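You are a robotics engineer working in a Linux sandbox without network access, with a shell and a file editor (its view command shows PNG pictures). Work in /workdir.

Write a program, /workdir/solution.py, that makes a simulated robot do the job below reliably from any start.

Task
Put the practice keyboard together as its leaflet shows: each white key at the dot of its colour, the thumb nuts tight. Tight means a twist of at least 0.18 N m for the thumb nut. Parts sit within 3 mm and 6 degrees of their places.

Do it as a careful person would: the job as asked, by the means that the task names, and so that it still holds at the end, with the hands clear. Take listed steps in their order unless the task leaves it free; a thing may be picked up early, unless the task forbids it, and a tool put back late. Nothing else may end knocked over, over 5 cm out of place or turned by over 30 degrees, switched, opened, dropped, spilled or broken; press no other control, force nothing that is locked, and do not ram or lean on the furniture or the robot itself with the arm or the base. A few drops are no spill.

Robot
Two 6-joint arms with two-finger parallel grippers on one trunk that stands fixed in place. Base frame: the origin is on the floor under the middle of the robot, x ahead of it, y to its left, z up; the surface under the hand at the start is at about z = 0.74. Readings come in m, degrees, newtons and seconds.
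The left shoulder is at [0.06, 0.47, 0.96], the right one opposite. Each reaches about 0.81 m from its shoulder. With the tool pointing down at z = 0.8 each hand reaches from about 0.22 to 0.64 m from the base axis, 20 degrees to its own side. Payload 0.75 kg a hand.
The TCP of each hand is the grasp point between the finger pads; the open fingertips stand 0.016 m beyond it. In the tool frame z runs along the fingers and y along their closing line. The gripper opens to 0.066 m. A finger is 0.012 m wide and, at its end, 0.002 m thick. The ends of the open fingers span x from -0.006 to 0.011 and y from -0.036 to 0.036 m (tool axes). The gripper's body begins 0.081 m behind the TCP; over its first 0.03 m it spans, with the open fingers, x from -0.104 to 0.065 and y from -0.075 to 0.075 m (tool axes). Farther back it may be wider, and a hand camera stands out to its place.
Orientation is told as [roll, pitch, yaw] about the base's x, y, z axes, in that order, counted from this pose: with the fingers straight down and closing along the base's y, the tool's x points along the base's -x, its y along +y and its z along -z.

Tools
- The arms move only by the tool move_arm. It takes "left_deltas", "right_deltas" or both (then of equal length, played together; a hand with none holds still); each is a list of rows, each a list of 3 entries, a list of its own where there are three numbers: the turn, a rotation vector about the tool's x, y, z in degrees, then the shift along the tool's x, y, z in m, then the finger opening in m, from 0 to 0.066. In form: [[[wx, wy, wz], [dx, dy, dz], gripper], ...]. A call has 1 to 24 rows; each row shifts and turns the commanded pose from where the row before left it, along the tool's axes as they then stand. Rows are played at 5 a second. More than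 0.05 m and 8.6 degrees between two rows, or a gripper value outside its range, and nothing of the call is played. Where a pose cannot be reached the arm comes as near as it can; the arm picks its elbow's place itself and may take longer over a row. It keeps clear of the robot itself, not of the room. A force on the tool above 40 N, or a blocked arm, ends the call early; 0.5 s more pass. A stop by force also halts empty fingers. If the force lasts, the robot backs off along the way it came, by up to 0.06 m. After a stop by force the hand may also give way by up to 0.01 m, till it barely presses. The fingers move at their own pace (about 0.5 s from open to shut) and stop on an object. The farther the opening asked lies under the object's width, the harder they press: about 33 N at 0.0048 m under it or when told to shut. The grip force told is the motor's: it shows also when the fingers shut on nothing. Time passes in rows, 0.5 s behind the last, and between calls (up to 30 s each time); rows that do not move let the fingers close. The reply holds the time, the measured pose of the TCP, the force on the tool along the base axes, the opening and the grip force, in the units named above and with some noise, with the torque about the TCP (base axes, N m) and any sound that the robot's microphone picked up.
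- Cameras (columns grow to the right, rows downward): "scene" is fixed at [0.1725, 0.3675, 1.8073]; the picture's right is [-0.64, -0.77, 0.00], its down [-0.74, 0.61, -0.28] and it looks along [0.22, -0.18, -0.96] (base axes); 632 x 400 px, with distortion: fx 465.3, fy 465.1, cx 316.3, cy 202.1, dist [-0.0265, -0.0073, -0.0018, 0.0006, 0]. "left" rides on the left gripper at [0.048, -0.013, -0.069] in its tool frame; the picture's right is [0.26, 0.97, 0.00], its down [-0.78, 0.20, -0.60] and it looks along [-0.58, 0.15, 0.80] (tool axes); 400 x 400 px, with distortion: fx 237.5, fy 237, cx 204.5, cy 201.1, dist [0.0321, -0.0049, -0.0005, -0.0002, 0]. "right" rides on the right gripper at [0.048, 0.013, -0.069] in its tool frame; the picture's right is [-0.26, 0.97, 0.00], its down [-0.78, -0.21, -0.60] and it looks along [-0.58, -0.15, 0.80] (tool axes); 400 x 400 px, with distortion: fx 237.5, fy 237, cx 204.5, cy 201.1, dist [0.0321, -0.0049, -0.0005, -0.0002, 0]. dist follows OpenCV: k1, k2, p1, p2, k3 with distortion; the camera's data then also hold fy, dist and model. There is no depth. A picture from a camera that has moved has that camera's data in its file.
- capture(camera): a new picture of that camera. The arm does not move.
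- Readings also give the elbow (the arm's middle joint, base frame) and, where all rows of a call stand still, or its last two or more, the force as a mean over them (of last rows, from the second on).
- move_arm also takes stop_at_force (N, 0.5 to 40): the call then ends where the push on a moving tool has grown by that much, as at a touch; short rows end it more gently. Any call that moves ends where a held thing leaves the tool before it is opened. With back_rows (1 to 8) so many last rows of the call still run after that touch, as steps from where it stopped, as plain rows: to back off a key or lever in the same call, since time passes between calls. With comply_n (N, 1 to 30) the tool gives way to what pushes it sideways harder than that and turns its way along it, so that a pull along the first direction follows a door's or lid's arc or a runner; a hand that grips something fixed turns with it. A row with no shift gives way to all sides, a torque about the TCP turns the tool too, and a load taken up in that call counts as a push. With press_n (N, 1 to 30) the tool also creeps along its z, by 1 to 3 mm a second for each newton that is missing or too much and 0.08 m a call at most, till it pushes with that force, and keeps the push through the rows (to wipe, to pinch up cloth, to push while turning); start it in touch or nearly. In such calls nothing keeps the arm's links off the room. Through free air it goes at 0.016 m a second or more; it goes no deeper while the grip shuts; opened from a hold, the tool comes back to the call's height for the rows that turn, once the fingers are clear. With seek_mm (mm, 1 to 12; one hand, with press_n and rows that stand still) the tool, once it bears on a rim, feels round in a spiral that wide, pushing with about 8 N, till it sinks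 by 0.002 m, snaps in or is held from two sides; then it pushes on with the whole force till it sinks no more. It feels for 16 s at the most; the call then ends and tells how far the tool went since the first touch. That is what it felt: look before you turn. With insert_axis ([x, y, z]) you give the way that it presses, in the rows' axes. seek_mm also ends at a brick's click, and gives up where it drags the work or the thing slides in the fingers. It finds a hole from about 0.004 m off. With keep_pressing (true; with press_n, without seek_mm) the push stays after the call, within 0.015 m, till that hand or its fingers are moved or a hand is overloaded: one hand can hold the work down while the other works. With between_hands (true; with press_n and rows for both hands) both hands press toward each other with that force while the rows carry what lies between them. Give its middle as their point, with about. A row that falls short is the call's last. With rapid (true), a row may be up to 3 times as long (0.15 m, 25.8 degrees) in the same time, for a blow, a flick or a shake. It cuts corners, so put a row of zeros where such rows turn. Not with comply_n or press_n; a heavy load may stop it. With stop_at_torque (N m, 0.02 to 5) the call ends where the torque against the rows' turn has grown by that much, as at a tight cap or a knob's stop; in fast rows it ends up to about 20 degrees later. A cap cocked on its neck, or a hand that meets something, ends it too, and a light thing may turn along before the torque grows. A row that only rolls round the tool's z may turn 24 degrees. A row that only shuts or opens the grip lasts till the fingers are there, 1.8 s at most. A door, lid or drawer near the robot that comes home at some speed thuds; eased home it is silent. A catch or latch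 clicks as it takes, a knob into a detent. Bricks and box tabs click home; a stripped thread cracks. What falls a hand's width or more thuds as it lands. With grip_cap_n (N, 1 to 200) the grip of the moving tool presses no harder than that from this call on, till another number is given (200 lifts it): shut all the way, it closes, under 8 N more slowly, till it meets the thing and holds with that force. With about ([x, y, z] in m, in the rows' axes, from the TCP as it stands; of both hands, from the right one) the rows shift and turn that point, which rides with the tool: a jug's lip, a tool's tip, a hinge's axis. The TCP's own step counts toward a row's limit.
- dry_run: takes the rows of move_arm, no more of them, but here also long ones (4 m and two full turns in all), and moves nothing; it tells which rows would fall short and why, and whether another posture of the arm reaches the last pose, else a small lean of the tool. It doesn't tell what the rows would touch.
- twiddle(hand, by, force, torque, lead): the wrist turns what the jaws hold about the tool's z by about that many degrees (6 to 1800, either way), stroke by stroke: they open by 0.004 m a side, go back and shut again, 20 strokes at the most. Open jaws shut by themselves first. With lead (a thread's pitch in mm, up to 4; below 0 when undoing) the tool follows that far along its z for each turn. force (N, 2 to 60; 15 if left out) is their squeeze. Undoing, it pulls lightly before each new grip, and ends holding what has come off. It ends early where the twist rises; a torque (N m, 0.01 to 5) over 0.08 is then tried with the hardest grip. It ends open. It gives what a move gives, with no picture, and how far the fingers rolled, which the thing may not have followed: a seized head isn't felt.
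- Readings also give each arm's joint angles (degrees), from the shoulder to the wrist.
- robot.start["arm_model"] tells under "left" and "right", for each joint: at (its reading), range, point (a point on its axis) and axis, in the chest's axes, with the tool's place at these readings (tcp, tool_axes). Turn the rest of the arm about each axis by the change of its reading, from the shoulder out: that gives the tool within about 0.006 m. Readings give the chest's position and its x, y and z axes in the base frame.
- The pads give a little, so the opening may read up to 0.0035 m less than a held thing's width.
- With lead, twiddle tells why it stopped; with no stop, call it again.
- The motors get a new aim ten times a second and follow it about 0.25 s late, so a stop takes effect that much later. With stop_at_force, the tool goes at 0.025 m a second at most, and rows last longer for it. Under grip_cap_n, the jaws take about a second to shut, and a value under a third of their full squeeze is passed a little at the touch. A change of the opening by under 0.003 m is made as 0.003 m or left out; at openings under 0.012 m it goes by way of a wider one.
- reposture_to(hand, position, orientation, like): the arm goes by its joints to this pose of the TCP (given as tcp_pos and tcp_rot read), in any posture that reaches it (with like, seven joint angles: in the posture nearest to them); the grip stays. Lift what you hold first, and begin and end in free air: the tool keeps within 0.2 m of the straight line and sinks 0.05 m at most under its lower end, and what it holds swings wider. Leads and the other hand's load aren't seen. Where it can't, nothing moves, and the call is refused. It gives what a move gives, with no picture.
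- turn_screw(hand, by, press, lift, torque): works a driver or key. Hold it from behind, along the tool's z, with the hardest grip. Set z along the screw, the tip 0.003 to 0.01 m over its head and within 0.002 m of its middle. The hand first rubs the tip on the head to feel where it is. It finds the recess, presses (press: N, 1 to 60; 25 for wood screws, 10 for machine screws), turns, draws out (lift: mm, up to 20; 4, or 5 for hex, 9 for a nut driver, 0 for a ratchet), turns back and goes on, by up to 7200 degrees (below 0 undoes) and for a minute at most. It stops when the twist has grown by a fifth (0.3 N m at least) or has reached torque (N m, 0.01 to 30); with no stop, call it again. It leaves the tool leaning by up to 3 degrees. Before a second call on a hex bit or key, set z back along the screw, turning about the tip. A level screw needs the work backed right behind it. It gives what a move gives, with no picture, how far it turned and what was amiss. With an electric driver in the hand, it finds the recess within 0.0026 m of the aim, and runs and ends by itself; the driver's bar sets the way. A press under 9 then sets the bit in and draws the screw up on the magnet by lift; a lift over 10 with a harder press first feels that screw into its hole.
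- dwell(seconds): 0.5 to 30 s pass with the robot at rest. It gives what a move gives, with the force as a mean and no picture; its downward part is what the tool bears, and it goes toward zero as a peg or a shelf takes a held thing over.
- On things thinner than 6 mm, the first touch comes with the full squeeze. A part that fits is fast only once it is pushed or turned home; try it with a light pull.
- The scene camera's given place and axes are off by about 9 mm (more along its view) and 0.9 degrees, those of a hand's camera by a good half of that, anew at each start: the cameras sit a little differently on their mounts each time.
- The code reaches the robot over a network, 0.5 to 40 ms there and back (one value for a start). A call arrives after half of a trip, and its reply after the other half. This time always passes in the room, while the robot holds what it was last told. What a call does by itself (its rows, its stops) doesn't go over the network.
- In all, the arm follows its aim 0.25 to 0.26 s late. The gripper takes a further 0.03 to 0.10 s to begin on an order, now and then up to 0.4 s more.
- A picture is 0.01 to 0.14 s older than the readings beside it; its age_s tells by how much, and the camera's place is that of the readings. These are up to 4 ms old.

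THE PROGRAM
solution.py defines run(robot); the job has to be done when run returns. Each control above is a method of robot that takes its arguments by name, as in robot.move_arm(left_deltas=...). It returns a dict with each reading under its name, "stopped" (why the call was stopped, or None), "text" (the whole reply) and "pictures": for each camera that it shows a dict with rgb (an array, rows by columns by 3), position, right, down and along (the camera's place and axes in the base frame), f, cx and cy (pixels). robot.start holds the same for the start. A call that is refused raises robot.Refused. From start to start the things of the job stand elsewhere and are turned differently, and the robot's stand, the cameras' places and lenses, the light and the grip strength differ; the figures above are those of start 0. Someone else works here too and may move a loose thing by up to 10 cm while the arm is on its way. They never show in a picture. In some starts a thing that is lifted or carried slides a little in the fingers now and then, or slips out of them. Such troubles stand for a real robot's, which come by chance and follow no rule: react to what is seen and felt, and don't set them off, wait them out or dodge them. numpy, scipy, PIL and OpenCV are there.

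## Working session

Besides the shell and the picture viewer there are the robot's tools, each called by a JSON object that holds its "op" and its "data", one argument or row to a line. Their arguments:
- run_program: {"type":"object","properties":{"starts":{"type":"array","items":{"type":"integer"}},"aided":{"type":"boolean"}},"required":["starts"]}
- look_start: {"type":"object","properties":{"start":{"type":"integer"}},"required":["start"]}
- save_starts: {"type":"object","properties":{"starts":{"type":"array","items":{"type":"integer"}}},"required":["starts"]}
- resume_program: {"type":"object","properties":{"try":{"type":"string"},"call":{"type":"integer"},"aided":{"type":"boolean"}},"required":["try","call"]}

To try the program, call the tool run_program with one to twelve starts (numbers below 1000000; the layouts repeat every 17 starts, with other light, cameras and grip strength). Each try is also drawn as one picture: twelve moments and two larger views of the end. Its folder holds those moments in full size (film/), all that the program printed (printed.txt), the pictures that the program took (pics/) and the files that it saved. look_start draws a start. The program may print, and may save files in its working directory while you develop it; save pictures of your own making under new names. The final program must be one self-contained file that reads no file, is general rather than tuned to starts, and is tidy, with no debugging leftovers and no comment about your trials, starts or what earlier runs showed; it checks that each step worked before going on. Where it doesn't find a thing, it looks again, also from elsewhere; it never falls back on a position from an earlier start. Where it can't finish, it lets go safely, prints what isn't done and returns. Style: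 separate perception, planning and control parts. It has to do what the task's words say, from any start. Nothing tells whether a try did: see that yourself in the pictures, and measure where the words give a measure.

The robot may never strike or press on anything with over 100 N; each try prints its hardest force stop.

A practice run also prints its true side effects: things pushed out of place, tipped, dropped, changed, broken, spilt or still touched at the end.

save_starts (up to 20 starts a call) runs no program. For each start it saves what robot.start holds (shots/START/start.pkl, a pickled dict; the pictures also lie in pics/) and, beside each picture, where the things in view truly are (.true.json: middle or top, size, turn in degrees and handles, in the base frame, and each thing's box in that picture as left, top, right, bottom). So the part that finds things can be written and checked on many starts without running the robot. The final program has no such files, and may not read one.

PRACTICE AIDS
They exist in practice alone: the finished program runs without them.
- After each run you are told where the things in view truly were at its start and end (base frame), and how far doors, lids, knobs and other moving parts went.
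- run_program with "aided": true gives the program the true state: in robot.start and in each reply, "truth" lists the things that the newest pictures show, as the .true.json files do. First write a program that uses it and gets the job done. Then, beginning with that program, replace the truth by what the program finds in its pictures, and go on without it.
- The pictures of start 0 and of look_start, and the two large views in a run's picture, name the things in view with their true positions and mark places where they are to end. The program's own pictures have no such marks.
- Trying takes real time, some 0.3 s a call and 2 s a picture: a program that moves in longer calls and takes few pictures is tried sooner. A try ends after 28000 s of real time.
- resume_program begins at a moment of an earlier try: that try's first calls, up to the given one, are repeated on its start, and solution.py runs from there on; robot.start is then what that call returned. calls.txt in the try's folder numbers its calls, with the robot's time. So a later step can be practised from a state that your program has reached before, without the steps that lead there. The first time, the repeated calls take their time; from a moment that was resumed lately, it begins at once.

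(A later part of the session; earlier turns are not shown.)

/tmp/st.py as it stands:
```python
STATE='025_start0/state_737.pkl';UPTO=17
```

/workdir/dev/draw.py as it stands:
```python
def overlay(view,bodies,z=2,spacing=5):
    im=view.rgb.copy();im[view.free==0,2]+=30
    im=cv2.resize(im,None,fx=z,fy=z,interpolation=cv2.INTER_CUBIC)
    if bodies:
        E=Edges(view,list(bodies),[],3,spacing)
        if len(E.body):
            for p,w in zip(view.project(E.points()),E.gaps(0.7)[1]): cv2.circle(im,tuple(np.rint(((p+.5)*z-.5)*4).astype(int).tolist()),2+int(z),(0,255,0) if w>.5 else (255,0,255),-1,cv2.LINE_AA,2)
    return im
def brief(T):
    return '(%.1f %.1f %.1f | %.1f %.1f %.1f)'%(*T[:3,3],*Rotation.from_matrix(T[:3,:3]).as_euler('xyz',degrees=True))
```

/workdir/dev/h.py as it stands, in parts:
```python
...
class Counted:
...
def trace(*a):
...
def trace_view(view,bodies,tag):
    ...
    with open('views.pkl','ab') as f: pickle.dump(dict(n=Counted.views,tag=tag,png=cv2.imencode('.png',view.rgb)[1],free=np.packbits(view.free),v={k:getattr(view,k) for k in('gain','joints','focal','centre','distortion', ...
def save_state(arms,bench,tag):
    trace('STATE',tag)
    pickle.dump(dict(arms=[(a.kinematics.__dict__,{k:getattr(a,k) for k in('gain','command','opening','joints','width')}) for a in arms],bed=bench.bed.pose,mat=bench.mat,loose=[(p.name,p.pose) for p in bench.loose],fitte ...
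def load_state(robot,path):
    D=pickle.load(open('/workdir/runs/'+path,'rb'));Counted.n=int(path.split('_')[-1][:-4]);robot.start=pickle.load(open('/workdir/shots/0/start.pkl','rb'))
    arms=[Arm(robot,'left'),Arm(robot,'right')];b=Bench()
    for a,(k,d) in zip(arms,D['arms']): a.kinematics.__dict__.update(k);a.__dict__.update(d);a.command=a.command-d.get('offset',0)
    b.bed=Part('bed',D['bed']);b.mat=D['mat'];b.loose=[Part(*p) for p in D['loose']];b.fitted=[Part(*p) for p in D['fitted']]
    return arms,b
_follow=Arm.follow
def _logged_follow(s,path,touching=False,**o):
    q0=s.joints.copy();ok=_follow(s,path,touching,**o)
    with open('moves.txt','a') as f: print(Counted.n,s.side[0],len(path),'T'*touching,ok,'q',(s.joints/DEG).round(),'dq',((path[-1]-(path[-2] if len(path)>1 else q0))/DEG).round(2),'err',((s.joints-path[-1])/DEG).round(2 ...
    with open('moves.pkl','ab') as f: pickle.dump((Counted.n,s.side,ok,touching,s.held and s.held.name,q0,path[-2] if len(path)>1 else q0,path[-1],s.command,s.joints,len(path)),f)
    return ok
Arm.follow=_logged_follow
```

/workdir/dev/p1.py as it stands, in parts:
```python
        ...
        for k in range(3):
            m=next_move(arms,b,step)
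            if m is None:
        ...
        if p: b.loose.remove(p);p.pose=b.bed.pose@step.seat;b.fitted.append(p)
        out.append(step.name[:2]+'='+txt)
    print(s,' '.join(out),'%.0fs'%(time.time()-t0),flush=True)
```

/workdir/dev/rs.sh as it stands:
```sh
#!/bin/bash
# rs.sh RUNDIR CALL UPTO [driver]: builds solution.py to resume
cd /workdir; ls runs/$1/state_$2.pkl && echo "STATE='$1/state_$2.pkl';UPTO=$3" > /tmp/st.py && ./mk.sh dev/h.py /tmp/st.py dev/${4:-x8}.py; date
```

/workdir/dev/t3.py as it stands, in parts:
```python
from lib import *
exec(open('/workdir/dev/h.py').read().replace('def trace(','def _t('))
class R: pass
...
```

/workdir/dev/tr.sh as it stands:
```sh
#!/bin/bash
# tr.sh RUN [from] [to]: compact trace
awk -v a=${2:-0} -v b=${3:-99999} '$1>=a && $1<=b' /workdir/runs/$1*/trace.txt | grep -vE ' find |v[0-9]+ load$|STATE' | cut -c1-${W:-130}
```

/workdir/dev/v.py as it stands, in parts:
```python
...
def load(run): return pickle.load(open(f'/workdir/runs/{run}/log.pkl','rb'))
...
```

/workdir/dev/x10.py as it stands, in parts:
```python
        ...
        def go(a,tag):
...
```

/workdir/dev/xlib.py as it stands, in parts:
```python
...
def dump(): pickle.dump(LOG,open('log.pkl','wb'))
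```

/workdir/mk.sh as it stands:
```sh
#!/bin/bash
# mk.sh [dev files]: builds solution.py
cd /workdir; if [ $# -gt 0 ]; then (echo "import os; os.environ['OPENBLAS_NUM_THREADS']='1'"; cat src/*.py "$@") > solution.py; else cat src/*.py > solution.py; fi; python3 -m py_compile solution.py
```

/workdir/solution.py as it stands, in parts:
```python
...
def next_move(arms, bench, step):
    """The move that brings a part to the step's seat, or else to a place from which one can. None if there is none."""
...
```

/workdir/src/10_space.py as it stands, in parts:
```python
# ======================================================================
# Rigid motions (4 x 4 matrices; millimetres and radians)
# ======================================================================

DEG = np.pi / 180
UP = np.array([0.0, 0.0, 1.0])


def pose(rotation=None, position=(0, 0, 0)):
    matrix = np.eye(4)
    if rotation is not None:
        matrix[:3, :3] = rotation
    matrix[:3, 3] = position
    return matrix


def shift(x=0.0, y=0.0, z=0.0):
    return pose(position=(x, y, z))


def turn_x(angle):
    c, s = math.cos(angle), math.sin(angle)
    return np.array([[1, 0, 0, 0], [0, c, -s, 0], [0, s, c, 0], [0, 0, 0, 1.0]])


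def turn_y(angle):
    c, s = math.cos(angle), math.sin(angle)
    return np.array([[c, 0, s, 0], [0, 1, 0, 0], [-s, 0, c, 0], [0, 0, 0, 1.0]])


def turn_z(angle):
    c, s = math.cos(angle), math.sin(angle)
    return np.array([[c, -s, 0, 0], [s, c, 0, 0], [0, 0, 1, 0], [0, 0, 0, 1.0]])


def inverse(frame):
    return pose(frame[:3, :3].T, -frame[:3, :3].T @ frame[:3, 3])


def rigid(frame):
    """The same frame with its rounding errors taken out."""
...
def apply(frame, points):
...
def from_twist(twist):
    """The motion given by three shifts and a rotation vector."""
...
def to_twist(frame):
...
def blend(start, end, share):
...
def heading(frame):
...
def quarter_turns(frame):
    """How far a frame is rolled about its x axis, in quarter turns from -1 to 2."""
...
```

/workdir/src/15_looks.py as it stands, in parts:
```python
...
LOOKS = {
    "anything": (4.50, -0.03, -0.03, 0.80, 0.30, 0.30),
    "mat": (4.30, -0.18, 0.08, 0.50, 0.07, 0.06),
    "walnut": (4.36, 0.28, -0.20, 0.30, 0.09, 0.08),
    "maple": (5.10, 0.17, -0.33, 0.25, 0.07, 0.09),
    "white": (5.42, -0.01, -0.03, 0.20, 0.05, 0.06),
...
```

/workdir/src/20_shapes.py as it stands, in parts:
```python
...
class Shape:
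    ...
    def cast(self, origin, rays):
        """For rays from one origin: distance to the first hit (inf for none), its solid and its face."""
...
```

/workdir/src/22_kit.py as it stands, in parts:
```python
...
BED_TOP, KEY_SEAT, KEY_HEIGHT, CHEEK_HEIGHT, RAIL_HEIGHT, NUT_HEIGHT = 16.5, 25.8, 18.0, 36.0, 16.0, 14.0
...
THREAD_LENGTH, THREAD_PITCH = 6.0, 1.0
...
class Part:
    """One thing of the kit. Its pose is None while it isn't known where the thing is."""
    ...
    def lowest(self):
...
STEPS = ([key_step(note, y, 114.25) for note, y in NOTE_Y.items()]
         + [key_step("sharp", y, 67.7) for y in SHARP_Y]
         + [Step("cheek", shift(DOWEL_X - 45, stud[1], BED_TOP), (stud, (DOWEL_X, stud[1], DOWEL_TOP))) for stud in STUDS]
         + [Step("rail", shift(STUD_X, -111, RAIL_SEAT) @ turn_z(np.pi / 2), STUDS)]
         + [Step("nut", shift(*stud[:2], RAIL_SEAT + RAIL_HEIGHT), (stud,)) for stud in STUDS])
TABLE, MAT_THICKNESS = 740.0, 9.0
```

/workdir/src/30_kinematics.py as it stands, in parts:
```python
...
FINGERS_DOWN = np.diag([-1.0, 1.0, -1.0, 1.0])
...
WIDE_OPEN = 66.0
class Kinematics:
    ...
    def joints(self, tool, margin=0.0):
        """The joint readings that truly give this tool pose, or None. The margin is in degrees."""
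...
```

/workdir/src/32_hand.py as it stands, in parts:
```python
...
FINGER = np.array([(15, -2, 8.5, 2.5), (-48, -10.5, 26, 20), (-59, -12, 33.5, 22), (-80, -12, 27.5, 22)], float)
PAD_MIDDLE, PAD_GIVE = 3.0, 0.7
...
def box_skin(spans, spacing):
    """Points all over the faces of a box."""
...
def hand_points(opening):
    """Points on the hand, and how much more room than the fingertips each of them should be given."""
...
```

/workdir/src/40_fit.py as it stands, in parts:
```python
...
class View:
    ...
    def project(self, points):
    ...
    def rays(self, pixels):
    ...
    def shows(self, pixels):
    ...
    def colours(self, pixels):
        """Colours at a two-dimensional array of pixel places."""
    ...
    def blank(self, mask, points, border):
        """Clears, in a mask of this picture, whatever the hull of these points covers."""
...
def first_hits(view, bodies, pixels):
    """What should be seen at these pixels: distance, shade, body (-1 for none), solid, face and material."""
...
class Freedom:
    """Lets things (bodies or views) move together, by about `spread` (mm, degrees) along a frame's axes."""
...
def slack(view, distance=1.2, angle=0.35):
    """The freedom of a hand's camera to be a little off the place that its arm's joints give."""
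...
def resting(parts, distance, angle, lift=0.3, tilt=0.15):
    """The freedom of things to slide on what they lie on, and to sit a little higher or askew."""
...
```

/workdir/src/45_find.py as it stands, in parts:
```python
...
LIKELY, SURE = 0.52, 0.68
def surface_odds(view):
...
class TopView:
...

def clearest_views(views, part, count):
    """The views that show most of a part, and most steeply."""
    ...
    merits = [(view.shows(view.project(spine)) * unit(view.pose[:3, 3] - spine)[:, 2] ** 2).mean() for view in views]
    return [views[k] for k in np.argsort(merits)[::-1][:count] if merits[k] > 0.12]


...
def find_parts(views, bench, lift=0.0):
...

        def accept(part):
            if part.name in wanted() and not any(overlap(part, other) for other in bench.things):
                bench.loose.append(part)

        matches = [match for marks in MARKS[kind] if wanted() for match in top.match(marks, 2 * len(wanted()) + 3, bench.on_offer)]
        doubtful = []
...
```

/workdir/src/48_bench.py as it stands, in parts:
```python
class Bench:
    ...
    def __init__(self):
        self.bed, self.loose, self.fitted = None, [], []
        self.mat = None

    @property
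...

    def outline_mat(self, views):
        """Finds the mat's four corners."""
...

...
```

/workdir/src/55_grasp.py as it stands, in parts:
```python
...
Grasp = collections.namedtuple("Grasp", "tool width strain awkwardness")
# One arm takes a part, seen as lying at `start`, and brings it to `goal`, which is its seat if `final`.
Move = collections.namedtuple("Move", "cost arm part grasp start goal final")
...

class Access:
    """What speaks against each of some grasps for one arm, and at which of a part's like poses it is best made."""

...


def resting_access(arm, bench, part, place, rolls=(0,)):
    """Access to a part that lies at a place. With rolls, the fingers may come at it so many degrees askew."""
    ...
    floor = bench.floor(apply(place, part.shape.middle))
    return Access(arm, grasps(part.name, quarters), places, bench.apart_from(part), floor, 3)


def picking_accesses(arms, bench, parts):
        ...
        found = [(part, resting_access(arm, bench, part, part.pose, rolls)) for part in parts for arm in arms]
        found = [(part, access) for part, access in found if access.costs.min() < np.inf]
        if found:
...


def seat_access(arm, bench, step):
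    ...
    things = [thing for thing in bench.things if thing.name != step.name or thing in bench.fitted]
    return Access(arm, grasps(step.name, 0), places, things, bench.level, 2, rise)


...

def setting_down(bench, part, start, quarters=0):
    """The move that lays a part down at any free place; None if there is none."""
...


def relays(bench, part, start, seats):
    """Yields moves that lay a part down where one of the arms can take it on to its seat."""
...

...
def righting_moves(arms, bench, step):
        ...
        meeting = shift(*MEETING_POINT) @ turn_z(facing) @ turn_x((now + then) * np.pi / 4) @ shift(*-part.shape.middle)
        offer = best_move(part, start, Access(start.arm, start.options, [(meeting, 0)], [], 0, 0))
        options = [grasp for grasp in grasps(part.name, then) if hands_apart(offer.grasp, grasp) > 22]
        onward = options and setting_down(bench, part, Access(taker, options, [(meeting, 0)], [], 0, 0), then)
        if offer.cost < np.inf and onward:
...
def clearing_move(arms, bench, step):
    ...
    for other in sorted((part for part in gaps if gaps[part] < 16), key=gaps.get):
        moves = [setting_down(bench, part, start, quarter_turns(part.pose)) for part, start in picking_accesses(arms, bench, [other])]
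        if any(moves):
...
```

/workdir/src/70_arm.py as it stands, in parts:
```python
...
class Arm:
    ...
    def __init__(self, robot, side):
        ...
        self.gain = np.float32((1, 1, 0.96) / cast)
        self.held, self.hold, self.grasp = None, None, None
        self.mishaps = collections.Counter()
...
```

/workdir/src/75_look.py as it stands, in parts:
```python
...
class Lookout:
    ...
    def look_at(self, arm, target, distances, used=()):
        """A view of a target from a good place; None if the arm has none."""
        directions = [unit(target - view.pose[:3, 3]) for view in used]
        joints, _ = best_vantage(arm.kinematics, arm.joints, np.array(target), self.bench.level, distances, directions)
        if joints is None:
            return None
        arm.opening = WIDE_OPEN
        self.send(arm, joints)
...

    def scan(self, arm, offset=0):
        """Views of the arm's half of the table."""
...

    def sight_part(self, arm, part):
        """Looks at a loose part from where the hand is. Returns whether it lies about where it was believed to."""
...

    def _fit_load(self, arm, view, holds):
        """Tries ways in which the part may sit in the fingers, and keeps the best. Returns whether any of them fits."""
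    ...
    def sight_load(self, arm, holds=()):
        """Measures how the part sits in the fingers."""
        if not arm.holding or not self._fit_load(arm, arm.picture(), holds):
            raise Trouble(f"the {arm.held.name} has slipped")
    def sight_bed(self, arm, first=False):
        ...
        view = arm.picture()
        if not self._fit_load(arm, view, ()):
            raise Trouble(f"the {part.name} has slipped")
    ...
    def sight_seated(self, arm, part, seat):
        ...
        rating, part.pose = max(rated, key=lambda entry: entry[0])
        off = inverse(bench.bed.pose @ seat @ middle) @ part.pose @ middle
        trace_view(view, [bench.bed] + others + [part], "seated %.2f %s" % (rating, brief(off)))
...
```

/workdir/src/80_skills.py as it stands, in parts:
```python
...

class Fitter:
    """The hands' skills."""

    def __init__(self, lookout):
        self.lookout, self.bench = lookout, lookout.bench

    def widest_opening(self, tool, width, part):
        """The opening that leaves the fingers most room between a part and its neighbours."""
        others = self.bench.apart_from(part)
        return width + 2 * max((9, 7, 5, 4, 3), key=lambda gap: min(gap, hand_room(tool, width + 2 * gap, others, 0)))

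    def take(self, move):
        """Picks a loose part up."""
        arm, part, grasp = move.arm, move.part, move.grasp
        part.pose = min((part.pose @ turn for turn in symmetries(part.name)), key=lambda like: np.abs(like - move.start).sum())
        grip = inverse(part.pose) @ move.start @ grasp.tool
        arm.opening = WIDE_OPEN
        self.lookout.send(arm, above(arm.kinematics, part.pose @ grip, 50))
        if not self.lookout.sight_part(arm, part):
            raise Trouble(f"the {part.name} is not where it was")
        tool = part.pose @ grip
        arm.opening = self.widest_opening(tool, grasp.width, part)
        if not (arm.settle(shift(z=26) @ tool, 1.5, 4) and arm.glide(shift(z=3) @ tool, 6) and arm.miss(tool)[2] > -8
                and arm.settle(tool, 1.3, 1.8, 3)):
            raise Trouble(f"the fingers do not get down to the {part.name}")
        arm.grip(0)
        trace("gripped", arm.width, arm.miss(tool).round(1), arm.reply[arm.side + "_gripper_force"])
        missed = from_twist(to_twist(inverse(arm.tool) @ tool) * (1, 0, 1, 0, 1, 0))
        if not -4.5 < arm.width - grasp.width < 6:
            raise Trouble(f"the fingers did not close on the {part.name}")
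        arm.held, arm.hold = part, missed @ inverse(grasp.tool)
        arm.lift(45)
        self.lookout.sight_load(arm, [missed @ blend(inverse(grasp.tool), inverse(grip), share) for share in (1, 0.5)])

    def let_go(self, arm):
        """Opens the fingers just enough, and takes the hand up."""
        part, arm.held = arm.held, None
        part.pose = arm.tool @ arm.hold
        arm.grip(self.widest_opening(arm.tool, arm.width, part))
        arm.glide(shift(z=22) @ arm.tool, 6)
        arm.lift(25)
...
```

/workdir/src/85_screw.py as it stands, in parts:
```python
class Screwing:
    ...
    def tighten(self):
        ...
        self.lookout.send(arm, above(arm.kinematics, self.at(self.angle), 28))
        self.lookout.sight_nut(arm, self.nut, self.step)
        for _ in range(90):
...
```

```bash
cd /workdir; cat > dev/ed.py <<'EOF'
import glob
def F(f): return f if '/' in f else glob.glob('/workdir/src/%s*.py'%f)[0]
def sub(f,a,b):
    f=F(f);s=open(f).read();assert a in s,(f,a);open(f,'w').write(s.replace(a,b,1))
def span(f,a,z,b):
    f=F(f);s=open(f).read();i=s.index(a);j=s.index(z,i+1) if z else len(s);open(f,'w').write(s[:i]+b+s[j:])
def add(f,b): open(F(f),'a').write(b)
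EOF
cd dev; python3 - <<'EOF'
from ed import *
span('55','class Access:','def resting_access','''def access(arm, options, places, things=(), floor=TABLE, gap=3, rise=45.0):
    """An arm's access to a part, given its like poses with a penalty for each, and the things around it."""
    costs = np.zeros((len(places), len(options)))
    for (row, (place, penalty)), (column, grasp) in itertools.product(enumerate(places), enumerate(options)):
        cost = penalty + arm.mishaps[id(grasp)] / 2 + stretch(arm.kinematics, place @ grasp.tool, rise)
        if cost < np.inf:
            clear = hand_room(place @ grasp.tool, grasp.width + 2 * gap, things, floor)
            cost += np.inf if clear < -0.5 else max(0.0, 3 - clear) / 3
        costs[row, column] = cost
    return Access(arm, options, costs.min(0), [places[row][0] for row in costs.argmin(0)])


''')
sub('55','# One arm takes a part','''# What speaks against each of some grasps for one arm, and at which of a part's like poses it is best made.
Access = collections.namedtuple("Access", "arm options costs places")
# One arm takes a part''')
sub('55','return Access(arm, grasps(part.name, quarters), places, bench.apart_from(part), floor, 3)','return access(arm, grasps(part.name, quarters), places, bench.apart_from(part), floor)')
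sub('55','[(part, access) for part, access in found if access.costs','[(part, start) for part, start in found if start.costs')
sub('55','return Access(arm, grasps(step.name, 0)','return access(arm, grasps(step.name, 0)')
span('55','def setting_down','def relays','''def setting_down(bench, part, start):
    """The move that lays a part down at any free place; None if there is none."""
    rest = lying(part.shape, quarter_turns(FINGERS_DOWN @ inverse(start.options[0].tool)))
    goals = (access(start.arm, start.options, [(place @ turn @ rest, 0) for turn in symmetries(part.name)], bench.apart_from(part), bench.level)
             for place in free_places(bench, part, [start.arm]))
    return best_of_first((best_move(part, start, goal) for goal in goals), 4)


def unloading_move(arm, bench):
    """The move that gets rid of what a hand holds: to a free place, or else back to where it came from."""
    taken = arm.errand
    return setting_down(bench, arm.held, Access(arm, [taken.grasp], np.zeros(1), [taken.start])) or taken._replace(goal=taken.start)


''')
sub('55','Access(start.arm, start.options, [(meeting, 0)], [], 0, 0)','access(start.arm, start.options, [(meeting, 0)])')
sub('55','Access(taker, options, [(meeting, 0)], [], 0, 0), then)','access(taker, options, [(meeting, 0)]))')
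sub('55','setting_down(bench, part, start, quarter_turns(part.pose))','setting_down(bench, part, start)')
sub('70','self.held, self.hold, self.grasp = None','self.held, self.hold, self.errand = None')
sub('48','''        self.mat = None
''','''        self.mat, self.tight = None, []
''')
sub('48','    def outline_mat','''    def admit(self, part):
        """Takes in a part that was found, if one of its name is missing and nothing else is in its place."""
        if part.name in self.missing() and not any(overlap(part, other) for other in self.things):
            self.loose.append(part)

    def outline_mat''')
span('45','        def accept(part)','        matches =','')
sub('45','                        accept(part)','                        bench.admit(part)')
sub('45','            accept(part)\n\n','            bench.admit(part)\n')
sub('45','def clearest_views(views, part, count):','def clearest_views(views, part, count, least=0.12):')
sub('45','merits[k] > 0.12]','merits[k] > least]')
add('45','''

def review(views, bench):
    """Brings the loose parts up to date: checks those that the views should show, and looks for those that are gone."""
    doubtful = []
    for part in list(bench.loose):
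        clear = clearest_views(views, part, 2, least=0.4)
        rating = rate(clear, part, bench.apart_from(part), (7, 3), resting([part], 4, 2, lift=1, tilt=0.2)) if clear else 1.0
        trace("review", part.name, round(rating, 2))
        if rating < SURE:
            bench.loose.remove(part)
            doubtful += [part] * int(rating > LIKELY)
    find_parts(views, bench)
    for part in doubtful:
        bench.admit(part)
    for lift in (10, 30, 50):
        find_parts(views, bench, lift)


def likely_slides(view, things):
    """The slides over the table by which these things, moving together, would best explain a view's colours."""
    pixels = np.indices((32, 32)).reshape(2, -1).T / 32 * view.free.shape[::-1]
    distance, shade, *_, material = first_hits(view, things, pixels)
    surface = np.array([SURFACES.index(name) if name in SURFACES else 0 for name in LOOKS])[material]
    keep = (surface > 0) & (shade < 0.5)
    points = view.pose[:3, 3] + view.rays(pixels)[keep] * distance[keep, None]
    odds, middle, found = surface_odds(view), shift(*things[0].middle), []
    offsets = box_skin(((-126, 126), (-126, 126), (0, 0)), 7)
    for angle in range(-35, 36, 5):
        turn = middle @ turn_z(angle * DEG) @ inverse(middle)
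        spots = view.project(apply(turn, points) + offsets[:, None])
        shown = view.shows(spots)
        u, v = np.rint(spots).astype(int).transpose(2, 0, 1) * shown
        scores = np.where(shown, odds[v, u, surface[keep]], 0.35).sum(1)
        found.append((scores.max(), shift(*offsets[scores.argmax()]) @ turn))
    return [slide for _, slide in sorted(found, key=lambda entry: -entry[0])[:3]]


def follow_bed(view, bench):
    """Puts the bed, with all that is fitted on it, where a view shows it. Returns whether the view does."""
    things, told = [bench.bed] + bench.fitted, view.pose
    for slide in likely_slides(view, things) + [np.eye(4)]:
        view.pose = inverse(slide) @ told
        locked = lock(view, things, 10, 4)
        seen, view.pose = told @ inverse(view.pose) @ bench.bed.pose, told
        if locked:
            slide = shift(*seen[:2, 3], bench.level) @ turn_z(heading(seen)) @ inverse(bench.bed.pose)
            for thing in things:
                thing.pose = rigid(slide @ thing.pose)
            fit_edges([view], things, [slack(view), resting(things, 5, 2, 1e-3, 1e-4)], spacing=7)
            return True
    return False


def misfit(part, seat):
    """How far a part's middle is from where it would be in a seat. The play of a hole along the part counts less."""
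    middle = shift(*part.shape.middle)
    return np.linalg.norm((inverse(seat @ middle) @ part.pose @ middle)[:3, 3] * (0.6, 1, 1))
''')
sub('75','    def scan(self, arm, offset=0):','''    def look_over(self, place, count, distance):
        """Up to so many views of a place from different sides, by the nearest empty hand that can take them."""
        views = []
        for arm in sorted(self.arms, key=lambda arm: np.linalg.norm(arm.kinematics.shoulder - place)):
            while not arm.held and len(views) < count and (view := self.look_at(arm, place, (distance, distance + 50), views)):
                views.append(view)
        return views

    def scan(self, arm, offset=0):''')
sub('75','    def sight_part(','''    def check_bed(self):
        """Finds out where the bed is now. Returns a view of it, or None."""
        for aside in (0, -90, 90):
            for view in self.look_over(apply(self.bench.bed.pose, (-15, aside, KEY_SEAT)), 1, 270):
                found = follow_bed(view, self.bench)
                trace_view(view, [self.bench.bed] + self.bench.fitted, "check_bed %s %s" % (found, brief(self.bench.bed.pose)))
                if found:
                    return view
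        return None

    def check_place(self, place):
        """Looks closely at the loose parts around a place."""
        views = self.look_over(np.r_[place[:2], self.bench.level + 10], 3, 220)
        review(views, self.bench)
        for view in views:
            trace_view(view, self.bench.loose, "check_place %s" % self.bench.missing())

    def find_missing(self):
        """Searches the bed and the whole table for as long as a part is missing."""
        if self.bench.missing():
            self.check_place(self.bench.bed.middle)
        for offset, arm in itertools.product((85, 0), self.arms):
            if self.bench.missing():
                views = self.scan(arm, offset)
                review(views, self.bench)
                for view in views:
                    trace_view(view, self.bench.loose, "find_missing %s" % self.bench.missing())

    def astray(self, view):
        """The fitted parts that a view of the bed does not show in their seats."""
        bench, found = self.bench, []
        for part in bench.fitted:
            seen = Part(part.name, part.pose)
            if clearest_views([view], seen, 1, least=0.4):
                rating = rate([view], seen, bench.apart_from(part), (7, 3), resting([seen], 1.0, 0.8, lift=1.5, tilt=0.5))
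                trace("astray?", part.name, round(rating, 2), round(misfit(seen, part.pose), 1))
                if rating < 0.35 or misfit(seen, part.pose) > 4:
                    found.append(part)
        return found

    def sight_part(''')
sub('75','def _fit_load(self, arm, view, holds):','def fit_load(self, arm, view, holds=()):')
sub('75','self._fit_load(arm, arm.picture(), holds)','self.fit_load(arm, arm.picture(), holds)')
sub('75','self._fit_load(arm, view, ())','self.fit_load(arm, view)')
span('75','        off = inverse(bench.bed.pose @ seat @ middle)',None,'''        trace_view(view, [bench.bed] + others + [part], "seated %.2f %s" % (rating, brief(inverse(bench.bed.pose @ seat @ middle) @ part.pose @ middle)))
        return misfit(part, bench.bed.pose @ seat) if rating > 0.45 else np.inf

    def sight_nut(self, arm, nut):
        """Measures where the hand is over a nut on its stud, and how high the nut is."""
        view, things = arm.picture(), [self.bench.bed] + self.bench.fitted
        on_stud = inverse(self.bench.bed.pose) @ nut.pose
        freedoms = [slack(view), resting(things, 1.5, 0.4, 1e-3, 1e-4), resting([nut], 0.3, 0.1, lift=2, tilt=0.3)]
        support = fit_edges([view], things, freedoms, reaches=(12, 6, 3), spacing=6)
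        trace_view(view, things, "nut %.2f all %.2f %s" % (support[nut].share, pooled(support.values()).share, brief(inverse(self.bench.bed.pose) @ nut.pose)))
        if support[nut].share > 0.6:
            on_stud[2, 3] = nut.pose[2, 3] - self.bench.level
        nut.pose = self.bench.bed.pose @ on_stud
        if support[nut].share <= 0.6:
            raise Trouble("the nut is not where it was")
        arm.trust(view)
''')
s=open(F('85')).read().replace('sight_nut(arm, self.nut, self.step)','sight_nut(arm, self.nut)');open(F('85'),'w').write(s)
span('80','class Fitter:',None,'''class Fitter:
    """The hands' skills."""

    def __init__(self, lookout):
        self.lookout, self.bench = lookout, lookout.bench

    def widest_opening(self, tool, width, part):
        """The opening that leaves the fingers most room between a part and its neighbours."""
        others = self.bench.apart_from(part)
        return width + 2 * max((9, 7, 5, 4, 3), key=lambda gap: min(gap, hand_room(tool, width + 2 * gap, others, 0)))

    def close_on(self, move, tool):
        """Shuts the fingers, which are about at a tool pose, on a part. Returns by how much they missed that pose."""
        arm = move.arm
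        arm.grip(0)
        trace("gripped", arm.width, arm.miss(tool).round(1), arm.reply[arm.side + "_gripper_force"])
        if not -4.5 < arm.width - move.grasp.width < 6:
            raise Trouble(f"the fingers did not close on the {move.part.name}")
        missed = from_twist(to_twist(inverse(arm.tool) @ tool) * (1, 0, 1, 0, 1, 0))
        arm.held, arm.hold, arm.errand = move.part, missed @ inverse(move.grasp.tool), move
        return missed

    def take(self, move):
        """Picks a loose part up."""
        arm, part, grasp = move.arm, move.part, move.grasp
        part.pose = min((part.pose @ turn for turn in symmetries(part.name)), key=lambda like: np.abs(like - move.start).sum())
        grip = inverse(part.pose) @ move.start @ grasp.tool
        arm.opening = WIDE_OPEN
        self.lookout.send(arm, above(arm.kinematics, part.pose @ grip, 50))
        if not self.lookout.sight_part(arm, part):
            raise Trouble(f"the {part.name} is not where it was")
        tool = part.pose @ grip
        arm.opening = self.widest_opening(tool, grasp.width, part)
        if not (arm.settle(shift(z=26) @ tool, 1.5, 4) and arm.glide(shift(z=3) @ tool, 6) and arm.miss(tool)[2] > -8
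                and arm.settle(tool, 1.3, 1.8, 3)):
            raise Trouble(f"the fingers do not get down to the {part.name}")
        missed = self.close_on(move, tool)
        arm.lift(45)
        self.lookout.sight_load(arm, [missed @ blend(inverse(grasp.tool), inverse(grip), share) for share in (1, 0.5)])

    def hand_over(self, offer, onward):
        """Passes the held part to the other hand."""
        giver, taker, part = offer.arm, onward.arm, offer.part
        self.lookout.send(giver, giver.kinematics.joints(offer.goal @ inverse(giver.hold)))
        part.pose = giver.tool @ giver.hold
        taker.opening = WIDE_OPEN
        near = taker.kinematics.joints(part.pose @ onward.grasp.tool @ shift(z=-55))
        if near is None or not taker.travel(near, self.bench.level + HIGH_ENOUGH):
            raise Trouble(f"the {taker.side} hand does not get to the {part.name}")
        self.lookout.sight_offer(taker, giver)
        tool = part.pose @ onward.grasp.tool
        taker.opening = onward.grasp.width + 20
        if not (taker.settle(tool @ shift(z=-26), 3, 3) and taker.settle(tool, 1.5, 1.5)):
            raise Trouble(f"the {taker.side} hand does not get to the {part.name}")
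        self.close_on(onward._replace(start=onward.goal), tool)
        giver.held = None
        giver.grip(offer.grasp.width + 20)
        giver.glide(giver.tool @ shift(z=-60))

    def let_go(self, arm):
        """Opens the fingers just enough, and takes the hand up."""
        part, arm.held = arm.held, None
        part.pose = arm.tool @ arm.hold
        arm.grip(self.widest_opening(arm.tool, arm.width, part))
        arm.glide(shift(z=22) @ arm.tool, 6)
        arm.lift(25)
        arm.grip(WIDE_OPEN)

    def put_down(self, move):
        """Lays the held part on the mat."""
        arm, part, level = move.arm, move.part, self.bench.level
        self.lookout.send(arm, above(arm.kinematics, move.goal @ move.grasp.tool, 45))
        self.lookout.fit_load(arm, arm.picture())
        for tool in (move.goal @ inverse(arm.hold), move.goal @ move.grasp.tool):
            points = np.vstack([apply(arm.hold, part.shape.corners), hand_points(round(arm.width))[0]])
            tool = shift(z=level - apply(tool, points)[:, 2].min()) @ tool
            if arm.solve(tool) is not None and hand_room(tool, arm.width, self.bench.apart_from(part), 0) > -3:
                break
        if not (arm.glide(shift(z=6) @ tool) and arm.glide(tool, 3, touching=True)):
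            raise Trouble(f"the {part.name} does not get down to the mat")
        self.let_go(arm)
        rest = lying(part.shape, quarter_turns(move.goal))
        part.pose = shift(*part.middle[:2], level) @ turn_z(heading(part.pose)) @ shift(*-apply(rest, part.shape.middle)[:2]) @ rest

    def press(self, arm, part, tool, rise):
        """Pushes a part that stands `rise` too high down with the shut fingers, at the place where they held it."""
        tip = apply(inverse(part.pose) @ tool, (PAD_MIDDLE, 0, FINGER[0, 0]))
        top = 60 - min(part.shape.cast(np.array([tip[0], 0, 60]), -UP[None])[0][0], 60)
        tool = shift(z=top - tip[2]) @ tool
        arm.grip(0)
        arm.glide(shift(z=6) @ tool)
        for depth in np.arange(-2, rise + 2, 4):
            arm.steer([shift(*0.8 * sway, -depth - 4 * share) @ tool for share, sway in circling(8)], True)
            if arm.miss(shift(z=-depth - 4) @ tool)[2] < -7:
                break
        arm.lift(38)
        arm.grip(WIDE_OPEN)

    def seat(self, move, step):
        """Lowers the held part on to its pins, lets it go and sees that it is home."""
        arm, part = move.arm, move.part
        lowering = Lowering(self.lookout, arm, step, move.goal)
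        lowering.approach()
        lowering.meet_first_pin()
        lowering.meet_second_pin(lowering.lowest())
        lowering.slide(lowering.lowest(), tilted=0)
        tool = lowering.over(lowering.lowest(), tilted=0)
        trace("release", lowering.lowest() - step.seat[2, 3], arm.miss(tool).round(1))
        self.let_go(arm)
        for presses_left in (2, 1, 0):
            off = self.lookout.sight_seated(arm, part, lowering.seat)
            if off < 2.2:
                part.pose = self.bench.bed.pose @ lowering.seat
                return
            if off > 20 or not presses_left:
                raise Trouble(f"the {part.name} is not in its seat")
            self.press(arm, part, tool, off)

    def start_nut(self, move, step):
        """Slips the held nut over its stud, down to the start of the thread, and lets it go."""
        lowering = Lowering(self.lookout, move.arm, step, move.goal)
        lowering.approach()
        lowering.meet_first_pin()
        lowering.slide(step.seat[2, 3] + THREAD_LENGTH)
        if lowering.depths()[0] < 6:
            raise Trouble("the nut does not go down its stud")
        self.let_go(move.arm)
        move.part.pose = self.bench.bed.pose @ step.seat @ shift(z=THREAD_LENGTH)

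    def back_off(self, arm):
        """Takes a hand up from whatever it was doing, with its part if it still has one."""
        if arm.held and not arm.holding:
            arm.held.pose = arm.tool @ arm.hold
            self.bench.loose.remove(arm.held)
            arm.held = None
        if not arm.held and arm.opening < arm.width + 1 < WIDE_OPEN:
            arm.grip(arm.width + 8)
        arm.lift(np.clip(self.bench.level + HIGH_ENOUGH + 30 - arm.tool[2, 3], 0, 75), 6)
''')
open('/workdir/src/90_run.py','w').write('''

# ======================================================================
# The job
# ======================================================================

class Assembly:
    """Goes through the leaflet's steps, and sorts out what goes wrong on the way."""

    MOVES_PER_STEP = 12

    def __init__(self, robot):
        self.arms, self.bench = [Arm(robot, side) for side in ("left", "right")], Bench()
        self.lookout = Lookout(self.arms, self.bench)
        self.fitter = Fitter(self.lookout)
        self.hitches = (Trouble, robot.Refused)
        self.move = None

    def left_to_do(self):
        """The tasks that are still open, in their order: (verb, step)."""
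        bench = self.bench
        return ([("tighten", step) for part, step in zip(bench.fitted, STEPS) if part.kind == "nut" and part not in bench.tight]
                + [("fit", step) for step in STEPS[len(bench.fitted):]])

    def attempt(self, action, *arguments):
        """Returns whether an action went through."""
        try:
            action(*arguments)
            return True
        except self.hitches as hitch:
            print(f"Hitch: {hitch}.")
            trace("HITCH", action.__name__, hitch)
            return False

    def fit(self, step):
        """Makes one move toward fitting a step's part: to its seat, to a better place, upright, or clear of another."""
        arms, bench, fitter = self.arms, self.bench, self.fitter
        move, onward = fitting_move(arms, bench, step), None
        if not move:
            move, onward = righting_moves(arms, bench, step) or (clearing_move(arms, bench, step), None)
        if not move:
            raise Trouble(f"no hand can get at the {step.name}")
        trace("STEP", step.name, move.part.name, move.arm.side, move.final, bool(onward), round(move.cost, 1), brief(move.grasp.tool))
        self.move = move
        fitter.take(move)
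        if onward:
            fitter.hand_over(move, onward)
        if not move.final:
            fitter.put_down(onward or move)
            return
        (fitter.start_nut if step.name == "nut" else fitter.seat)(move, step)
        bench.loose.remove(move.part)
        bench.fitted.append(move.part)

    def tighten(self, step):
        nut = next(part for part, its_step in zip(self.bench.fitted, STEPS) if its_step is step)
        Screwing(self.lookout, nut, step).tighten()
        self.bench.tight.append(nut)

    def check_bed(self):
        """Finds the bed again, and takes back the last step if its part isn't where it was put."""
        bench, view = self.bench, self.lookout.check_bed()
        if not view:
            raise Trouble("the key bed is nowhere to be seen")
        if bench.fitted and bench.fitted[-1] not in bench.tight and bench.fitted[-1] in self.lookout.astray(view):
            bench.loose.append(bench.fitted.pop())

    def unload(self, arm):
        if arm.holding:
            self.fitter.put_down(unloading_move(arm, self.bench))

    def recover(self, step):
        """Frees the hands after a hitch, and finds out how things stand."""
        for arm in self.arms:
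            self.attempt(self.fitter.back_off, arm)
        self.attempt(self.check_bed)
        for arm in self.arms:
            if not self.attempt(self.unload, arm):
                self.attempt(self.fitter.back_off, arm)
        if self.move:
            self.move.arm.mishaps[id(self.move.grasp)] += 1
        for part in [self.move.part] if self.move else self.bench.named(step.name)[-1:]:
            self.attempt(self.lookout.check_place, part.middle)
        self.attempt(self.lookout.find_missing)

    def work(self):
        moves = collections.Counter()
        self.attempt(self.lookout.find_missing)
        while self.left_to_do():
            verb, step = self.left_to_do()[0]
            moves[verb, id(step)] += 1
            if moves[verb, id(step)] > self.MOVES_PER_STEP:
                return
            self.move = None
            if any(arm.held for arm in self.arms) or not self.attempt(self.fit if verb == "fit" else self.tighten, step):
                self.recover(step)

    def inspect(self):
        """A last look at the keyboard."""
        view = self.lookout.check_bed()
        for part in self.lookout.astray(view) if view else ():
            print(f"The {part.name} does not look seated.")

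    def finish(self):
        for arm in self.arms:
            self.attempt(self.unload, arm)
            self.attempt(self.lookout.park, arm)
        tasks = [f"{verb} the {step.name}" for verb, step in self.left_to_do()]
        print(f"Not done: {', '.join(tasks)}." if tasks else "The keyboard is put together, and both nuts are tight.")


def run(robot):
    job = Assembly(robot)
    if job.attempt(job.lookout.survey) or job.attempt(job.lookout.survey):
        job.work()
        job.attempt(job.inspect)
    job.finish()
''')
sub('75','''        if joints is None:
            return None
        arm.opening''','''        if joints is None or arm.held:
            return None
        arm.opening''')
sub('75','None if the arm has none."""','None if the arm has none, or has its hand full."""')
sub('75','while not arm.held and len(views)','while len(views)')
sub('/workdir/dev/p1.py','m=next_move(arms,b,step)','m=fitting_move(arms,b,step)')
sub('/workdir/dev/p1.py',"        out.append(step.name[:2]","        if step.name=='nut': k=best_stroke(arms,b,step);txt+='>NONE' if k is None else '>%s%.0f/%.0f'%(k.arm.side[0],np.degrees(np.arcsin(k.grasp.tool[0,2])),(k.first-k.last)/DEG)\n        out.append(step.name[:2]")
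EOF
cd ..; ./mk.sh; cd dev; (python3 p1.py 0 1 2 3 4 5 6 7 8 & python3 p1.py 9 10 11 12 13 14 15 16; wait) 2>&1 | sed 's/do=L re=L mi=L fa=L so=L la=L si=L//'
```

```text
9 R sh=R sh=R sh=R sh=R sh=R ch=RL ch=R ra=L167/-15r:2.4 nu=R4/43r:2.9>l0/184 nu=R0/0r:0.8>r0/184 10s
0  sh=L sh=L sh=L sh=RL sh=RL ch=RL ch=RL ra=L55/0f:3.0 nu=L0/0r:1.0>l0/184 nu=L3/35r:3.3>l0/184 13s
10  sh=R sh=R sh=R sh=R sh=R ch=RL ch=R ra=L55/12f:2.4 nu=L3/35r:3.1>l0/184 nu=R0/0r:0.9>r0/184 9s
1  sh=L sh=RL sh=RL sh=R sh=RL ch=RL ch=R ra=L167/24r:1.7 nu=L2/18r:1.9>l0/184 nu=R2/18r:2.5>l-30/120 13s
11  sh=RL sh=R15/35r:4.3 sh=R sh=R sh=R ch=RL ch=R ra=L55/-30f:1.9 nu=L3/35r:2.7>l0/184 nu=FAIL>r-18/168 9s
2  sh=RL sh=RL sh=RL sh=R15/35r:4.4 sh=RL ch=RL ch=R ra=L55/35f:3.0 nu=L4/43r:3.2>l-18/160 nu=R3/35r:3.3>r-30/48 10s
12  sh=RL sh=R sh=R sh=R sh=R ch=RL ch=R ra=L55/-30f:1.8 nu=L3/35r:2.7>l0/184 nu=R1/10r:1.5>r0/184 10s
3 do=L re=L mi=L fa=L so=L la=LR si=LR sh=R sh=R sh=R sh=R sh=R ch=RL ch=R ra=L55/35f:3.0 nu=R3/35r:2.6>l-18/136 nu=R0/0r:0.8>r0/184 11s
13  sh=RL sh=RL sh=RL sh=R sh=RL ch=RL ch=R ra=L55/12f:2.2 nu=L3/35r:2.7>l0/184 nu=R3/26r:2.7>r-30/104 10s
4 62/35r:3.8 sh=R sh=R sh=R sh=R sh=R ch=RL ch=R ra=R167/-15r:4.1 nu=R4/43r:3.1>l0/184 nu=R0/0r:0.9>r0/184 10s
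14 R sh=RL sh=R sh=R sh=R sh=R ch=RL ch=R ra=L167/-30r:2.8 nu=RL1/10r:1.7>l-18/168 nu=R2/18r:2.1>r-30/144 12s
5  sh=L sh=RL sh=RL sh=R sh=R ch=RL ch=R ra=L167/24r:1.6 nu=L2/18r:1.9>l0/184 nu=R2/18r:2.5>l-30/120 10s
15  sh=L sh=L sh=RL sh=RL sh=RL ch=RL ch=RL ra=L167/24r:1.7 nu=L1/10r:1.5>l0/184 nu=R4/43r:3.9>l-30/136 12s
6  sh=RL sh=RL sh=R sh=R sh=R ch=RL ch=R ra=L55/-30f:2.0 nu=L3/35r:2.7>l0/184 nu=R2/18r:2.0>r-18/128 10s
16  sh=R15/35r:4.1 sh=R sh=R sh=R sh=R ch=RL ch=R ra=L55/24f:2.4 nu=L4/43r:3.9>l0/184 nu=R1/10r:1.5>r0/184 8s
7  sh=RL36/24r:3.6 sh=RL36/24r:3.6 sh=R sh=R sh=R ch=RL70/35r:26.2 ch=R ra=L55/24f:2.6 nu=R4/43r:5.4>l0/184 nu=R0/0r:1.4>r0/184 13s
8  sh=RL sh=R sh=R sh=R sh=R ch=RL ch=R ra=L55/12f:3.9 nu=L3/35r:3.0>l0/184 nu=R1/10r:1.5>r0/184 11s
```

```bash
cd /workdir/dev; python3 - <<'EOF'
from ed import *
sub('75','    def fit_load(','''    def sight_offer(self, taker, giver):
        """Measures, from one hand, where the other holds its part."""
        view, part = taker.picture(), giver.held
        points = hand_points(round(giver.width))[0]
        for portion in (points[:, 2] < -60, (points[:, 2] > -75) & (points[:, 1] > 0), (points[:, 2] > -75) & (points[:, 1] < 0)):
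            view.blank(view.free, apply(giver.tool, points[portion]), 5)
        rating = rate([view], part, [], (12, 6, 3), Freedom([part], giver.tool, (3, 3, 3, 0.8, 2, 0.8)))
        trace_view(view, [part], "offer %.2f %s" % (rating, brief(inverse(giver.tool @ giver.hold) @ part.pose)))
        if rating < 0.3:
            raise Trouble(f"the {part.name} has slipped")

    def fit_load(''')
span('/workdir/dev/h.py','def save_state','_follow=','''def save_state(arms,bench,tag):
    trace('STATE',tag,'real %.0f cpu %.0f rss %.0f'%(time.time()-T0,time.process_time(),resource.getrusage(0).ru_maxrss/1e3))
    pickle.dump(dict(arms=[(a.kinematics.__dict__,{k:getattr(a,k) for k in('gain','command','opening','last_opening','joints','width')}) for a in arms],bed=bench.bed.pose,mat=bench.mat,loose=[(p.name,p.pose) for p in bench.loose],fitted=[(p.name,p.pose) for p in bench.fitted],tight=len(bench.tight)),open('state_%d.pkl'%Counted.n,'wb'))
def load_state(robot,path):
    D=pickle.load(open('/workdir/runs/'+path,'rb'));Counted.n=int(path.split('_')[-1][:-4]);robot.start=pickle.load(open('/workdir/shots/0/start.pkl','rb'))
    job=Assembly(robot);b=job.bench
    for a,(k,d) in zip(job.arms,D['arms']): a.kinematics.__dict__.update(k);a.__dict__.update(d);a.command=a.command-d.get('offset',0)
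    b.bed=Part('bed',D['bed']);b.mat=D['mat'];b.loose=[Part(*p) for p in D['loose']];b.fitted=[Part(*p) for p in D['fitted']];b.tight=b.fitted[15:15+D.get('tight',0)]
    return job
import resource
T0=time.time();_run=run
class Enough(Exception): pass
def _saving(f):
    def g(s,step):
        save_state(s.arms,s.bench,f.__name__+' '+step.name)
        if len(s.bench.fitted)+len(s.bench.tight)>=globals().get('UPTO',99) or os.path.exists('/tmp/stop'): raise Enough
        return f(s,step)
    g.__name__=f.__name__;return g
Assembly.fit=_saving(Assembly.fit);Assembly.tighten=_saving(Assembly.tighten)
def run(robot):
    global print
    robot=Counted(robot);say=__builtins__['print'] if isinstance(__builtins__,dict) else __builtins__.print
    def print(*a,**k):
        if k or not a[0].startswith('Hitch'): say(*a,**k)
    try:
        if 'STATE' in globals(): job=load_state(robot,STATE);job.work();job.attempt(job.inspect);job.finish()
        else: _run(robot)
    except Enough: pass
    except Exception: trace('CRASH',traceback.format_exc());print(traceback.format_exc()[-500:])
    trace('END','real %.0f cpu %.0f'%(time.time()-T0,time.process_time()))
''')
EOF
cat > x8.py <<'EOF'
EOF
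cat > x9.py <<'EOF'
_bs=best_stroke
def best_stroke(arms,bench,step):
    return _bs(arms,bench,step) if step is STEPS[15] else cheapest(s for g in grasps('nut',0)[-1:] for a in arms for s in strokes(a,bench,step,g))
EOF
cd ..; dev/rs.sh 021_start0 677 99 x9
```

```text
runs/021_start0/state_677.pkl
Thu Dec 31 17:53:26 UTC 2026
```

{"op": "resume_program", "data": {
  "try": "021_start0",
  "call": 677
}}

```text
start 0: the program ran to its end; ended at 8446 s after 4752 calls; force stops 0; side effects: none; picture: runs/027_start0/film.png
truly, at the start (base frame, m): key bed middle [0.427, 0.189, 0.791], turned -90.0 degrees; do key middle [0.436, 0.516, 0.758], turned -90.0 degrees; re key middle [0.436, 0.387, 0.758], turned -90.0 degrees; mi key middle [0.435, 0.602, 0.758], turned -90.0 degrees; fa key middle [0.436, 0.344, 0.758], turned -90.0 degrees; sol key middle [0.436, 0.473, 0.758], turned -90.0 degrees; la key middle [0.436, 0.559, 0.758], turned -90.0 degrees; si key middle [0.436, 0.43, 0.758], turned -90.0 degrees; sharp key middle [0.451, 0.037, 0.763], turned -90.0 degrees; sharp key middle [0.451, -0.002, 0.763], turned -90.0 degrees; sharp key middle [0.451, -0.041, 0.763], turned -90.0 degrees; sharp key middle [0.522, -0.08, 0.763], turned -81.0 degrees; sharp key middle [0.451, -0.119, 0.763], turned -90.0 degrees; cheek block middle [0.438, -0.167, 0.767], turned -90.0 degrees; cheek block middle [0.317, -0.216, 0.767], turned -90.0 degrees; key stop rail middle [0.237, 0.36, 0.757], turned 86.0 degrees
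truly, at the end (base frame, m): key bed middle [0.426, 0.185, 0.791], turned -95.0 degrees; do key middle [0.442, 0.254, 0.785], turned -94.0 degrees; re key middle [0.441, 0.23, 0.785], turned -94.0 degrees; mi key middle [0.438, 0.207, 0.785], turned -94.0 degrees; fa key middle [0.436, 0.184, 0.785], turned -94.0 degrees; sol key middle [0.435, 0.16, 0.785], turned -94.0 degrees; la key middle [0.433, 0.137, 0.785], turned -94.0 degrees; si key middle [0.431, 0.114, 0.785], turned -95.0 degrees; sharp key middle [0.465, 0.243, 0.79], turned -94.0 degrees; sharp key middle [0.462, 0.215, 0.79], turned -95.0 degrees; sharp key middle [0.458, 0.174, 0.79], turned -94.0 degrees; sharp key middle [0.455, 0.12, 0.79], turned -95.0 degrees; sharp key middle [0.457, 0.147, 0.79], turned -95.0 degrees; cheek block middle [0.428, 0.087, 0.784], turned -94.0 degrees; cheek block middle [0.445, 0.281, 0.784], turned -95.0 degrees; key stop rail middle [0.476, 0.18, 0.81], turned 85.0 degrees
Not done: tighten the nut.
```

```bash
cd /workdir; W=150 dev/tr.sh 027 | grep -vE 'load|  turn| nut 0.[789].* all|step' | head -90
```

```text
677 0s STEP nut nut left True False 1.0 (-3.0 0.0 18.5 | 180.0 0.0 -0.0)
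680 988s v1 part nut 0.78 [-1.4 -0.7 -3.1]
684 993s gripped 24.400000000000002 [ 0.  -0.2  1.1] 32.9
691 1007s   holes [[-1.2, -0.2, 4.8]] [0.5, 0.6, 3.3]
699 1014s   holes [[-0.6, 0.3, -6.0]] [-0.9, 0.5, 3.3]
701 1016s   holes [[-0.1, 0.7, -9.6]] [-3.0, 1.0, 7.2]
705 1022s SCREW left (-3.0 0.0 18.5 | 180.0 0.0 -0.0) 536 352
716 1046s stroke 0.0 gap 6.62
722 1060s stroke 0.0 gap 6.22
729 1075s stroke 0.0 gap 5.85
735 1088s stroke 0.0 gap 5.6
741 1102s stroke 0.0 gap 4.96
747 1116s stroke 0.0 gap 4.56
753 1130s stroke 0.0 gap 3.81
759 1143s stroke 0.0 gap 3.44
765 1157s stroke 0.0 gap 3.07
773 1173s stroke 0.0 gap 2.53
779 1186s stroke 0.0 gap 2.15
785 1200s stroke 0.0 gap 2.06
793 1215s stroke 0.44 gap 1.47
803 1232s stroke 0.34 gap 1.38
813 1250s stroke 0.36 gap 1.42
820 1260s stroke 0.24 gap 1.47
827 1270s stroke 0.24 gap 2.0
837 1288s stroke 0.39 gap 1.8
844 1298s stroke 0.2 gap 1.9
851 1307s stroke 0.27 gap 1.41
858 1317s stroke 0.23 gap 1.58
865 1327s stroke 0.26 gap 1.26
876 1345s stroke 0.39 gap 1.36
883 1355s stroke 0.21 gap 1.36
890 1364s stroke 0.26 gap 1.31
897 1374s stroke 0.22 gap 1.42
904 1384s stroke 0.24 gap 1.52
911 1394s stroke 0.25 gap 1.3
918 1404s stroke 0.23 gap 1.49
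925 1413s stroke 0.22 gap 1.44
932 1423s stroke 0.29 gap 1.27
939 1433s stroke 0.27 gap 1.56
948 1444s stroke 0.24 gap 1.43
955 1454s stroke 0.28 gap 1.9
962 1464s stroke 0.3 gap 1.67
969 1473s stroke 0.29 gap 1.46
976 1483s stroke 0.27 gap 1.47
984 1494s stroke 0.28 gap 1.35
991 1504s stroke 0.26 gap 1.8
998 1513s stroke 0.27 gap 1.46
1005 1523s stroke 0.34 gap 1.47
1012 1533s stroke 0.3 gap 1.73
1019 1542s stroke 0.31 gap 1.69
1026 1552s stroke 0.28 gap 1.85
1033 1562s stroke 0.31 gap 2.03
1040 1572s stroke 0.35 gap 1.85
1047 1581s stroke 0.35 gap 1.95
1054 1591s stroke 0.37 gap 1.93
1061 1601s stroke 0.39 gap 1.74
1068 1611s stroke 0.37 gap 1.81
1068 1611s HITCH tighten the nut does not go down tight
1072 1618s v62 check_bed True (422.4 189.8 749.2 | 0.0 -0.0 -1.3)
1072 1618s astray? do 0.72 0.5
1072 1618s astray? re 0.73 0.3
1072 1618s astray? mi 0.77 0.4
1072 1618s astray? fa 0.78 0.6
1072 1618s astray? sol 0.76 0.3
1072 1618s astray? la 0.77 0.1
1072 1618s astray? si 0.79 0.1
1072 1618s astray? sharp 0.71 0.5
1072 1618s astray? sharp 0.73 0.8
1072 1618s astray? sharp 0.71 0.8
1072 1618s astray? sharp 0.73 0.5
1072 1618s astray? sharp 0.75 0.5
1072 1618s astray? cheek 0.78 1.5
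1072 1618s astray? cheek 0.8 1.0
1072 1618s astray? rail 0.8 0.6
1072 1618s astray? nut 0.6 0.2
1079 1630s review nut 0.82
1079 1630s v63 check_place []
1079 1630s v64 check_place []
1079 1630s v65 check_place []
1079 1630s SCREW left (-3.0 0.0 18.5 | 180.0 0.0 -0.0) 536 352
1092 1650s stroke 0.36 gap 1.94
1099 1660s stroke 0.41 gap 1.82
1106 1670s stroke 0.39 gap 1.76
1114 1681s stroke 0.36 gap 1.94
1122 1692s stroke 0.35 gap 1.89
1129 1701s stroke 0.36 gap 2.09
1129 1701s HITCH tighten the nut does not go down tight
1133 1708s v73 check_bed True (422.1 189.0 749.2 | 0.0 -0.0 -1.4)
1133 1708s astray? do 0.73 0.5
1133 1708s astray? re 0.72 0.4
```

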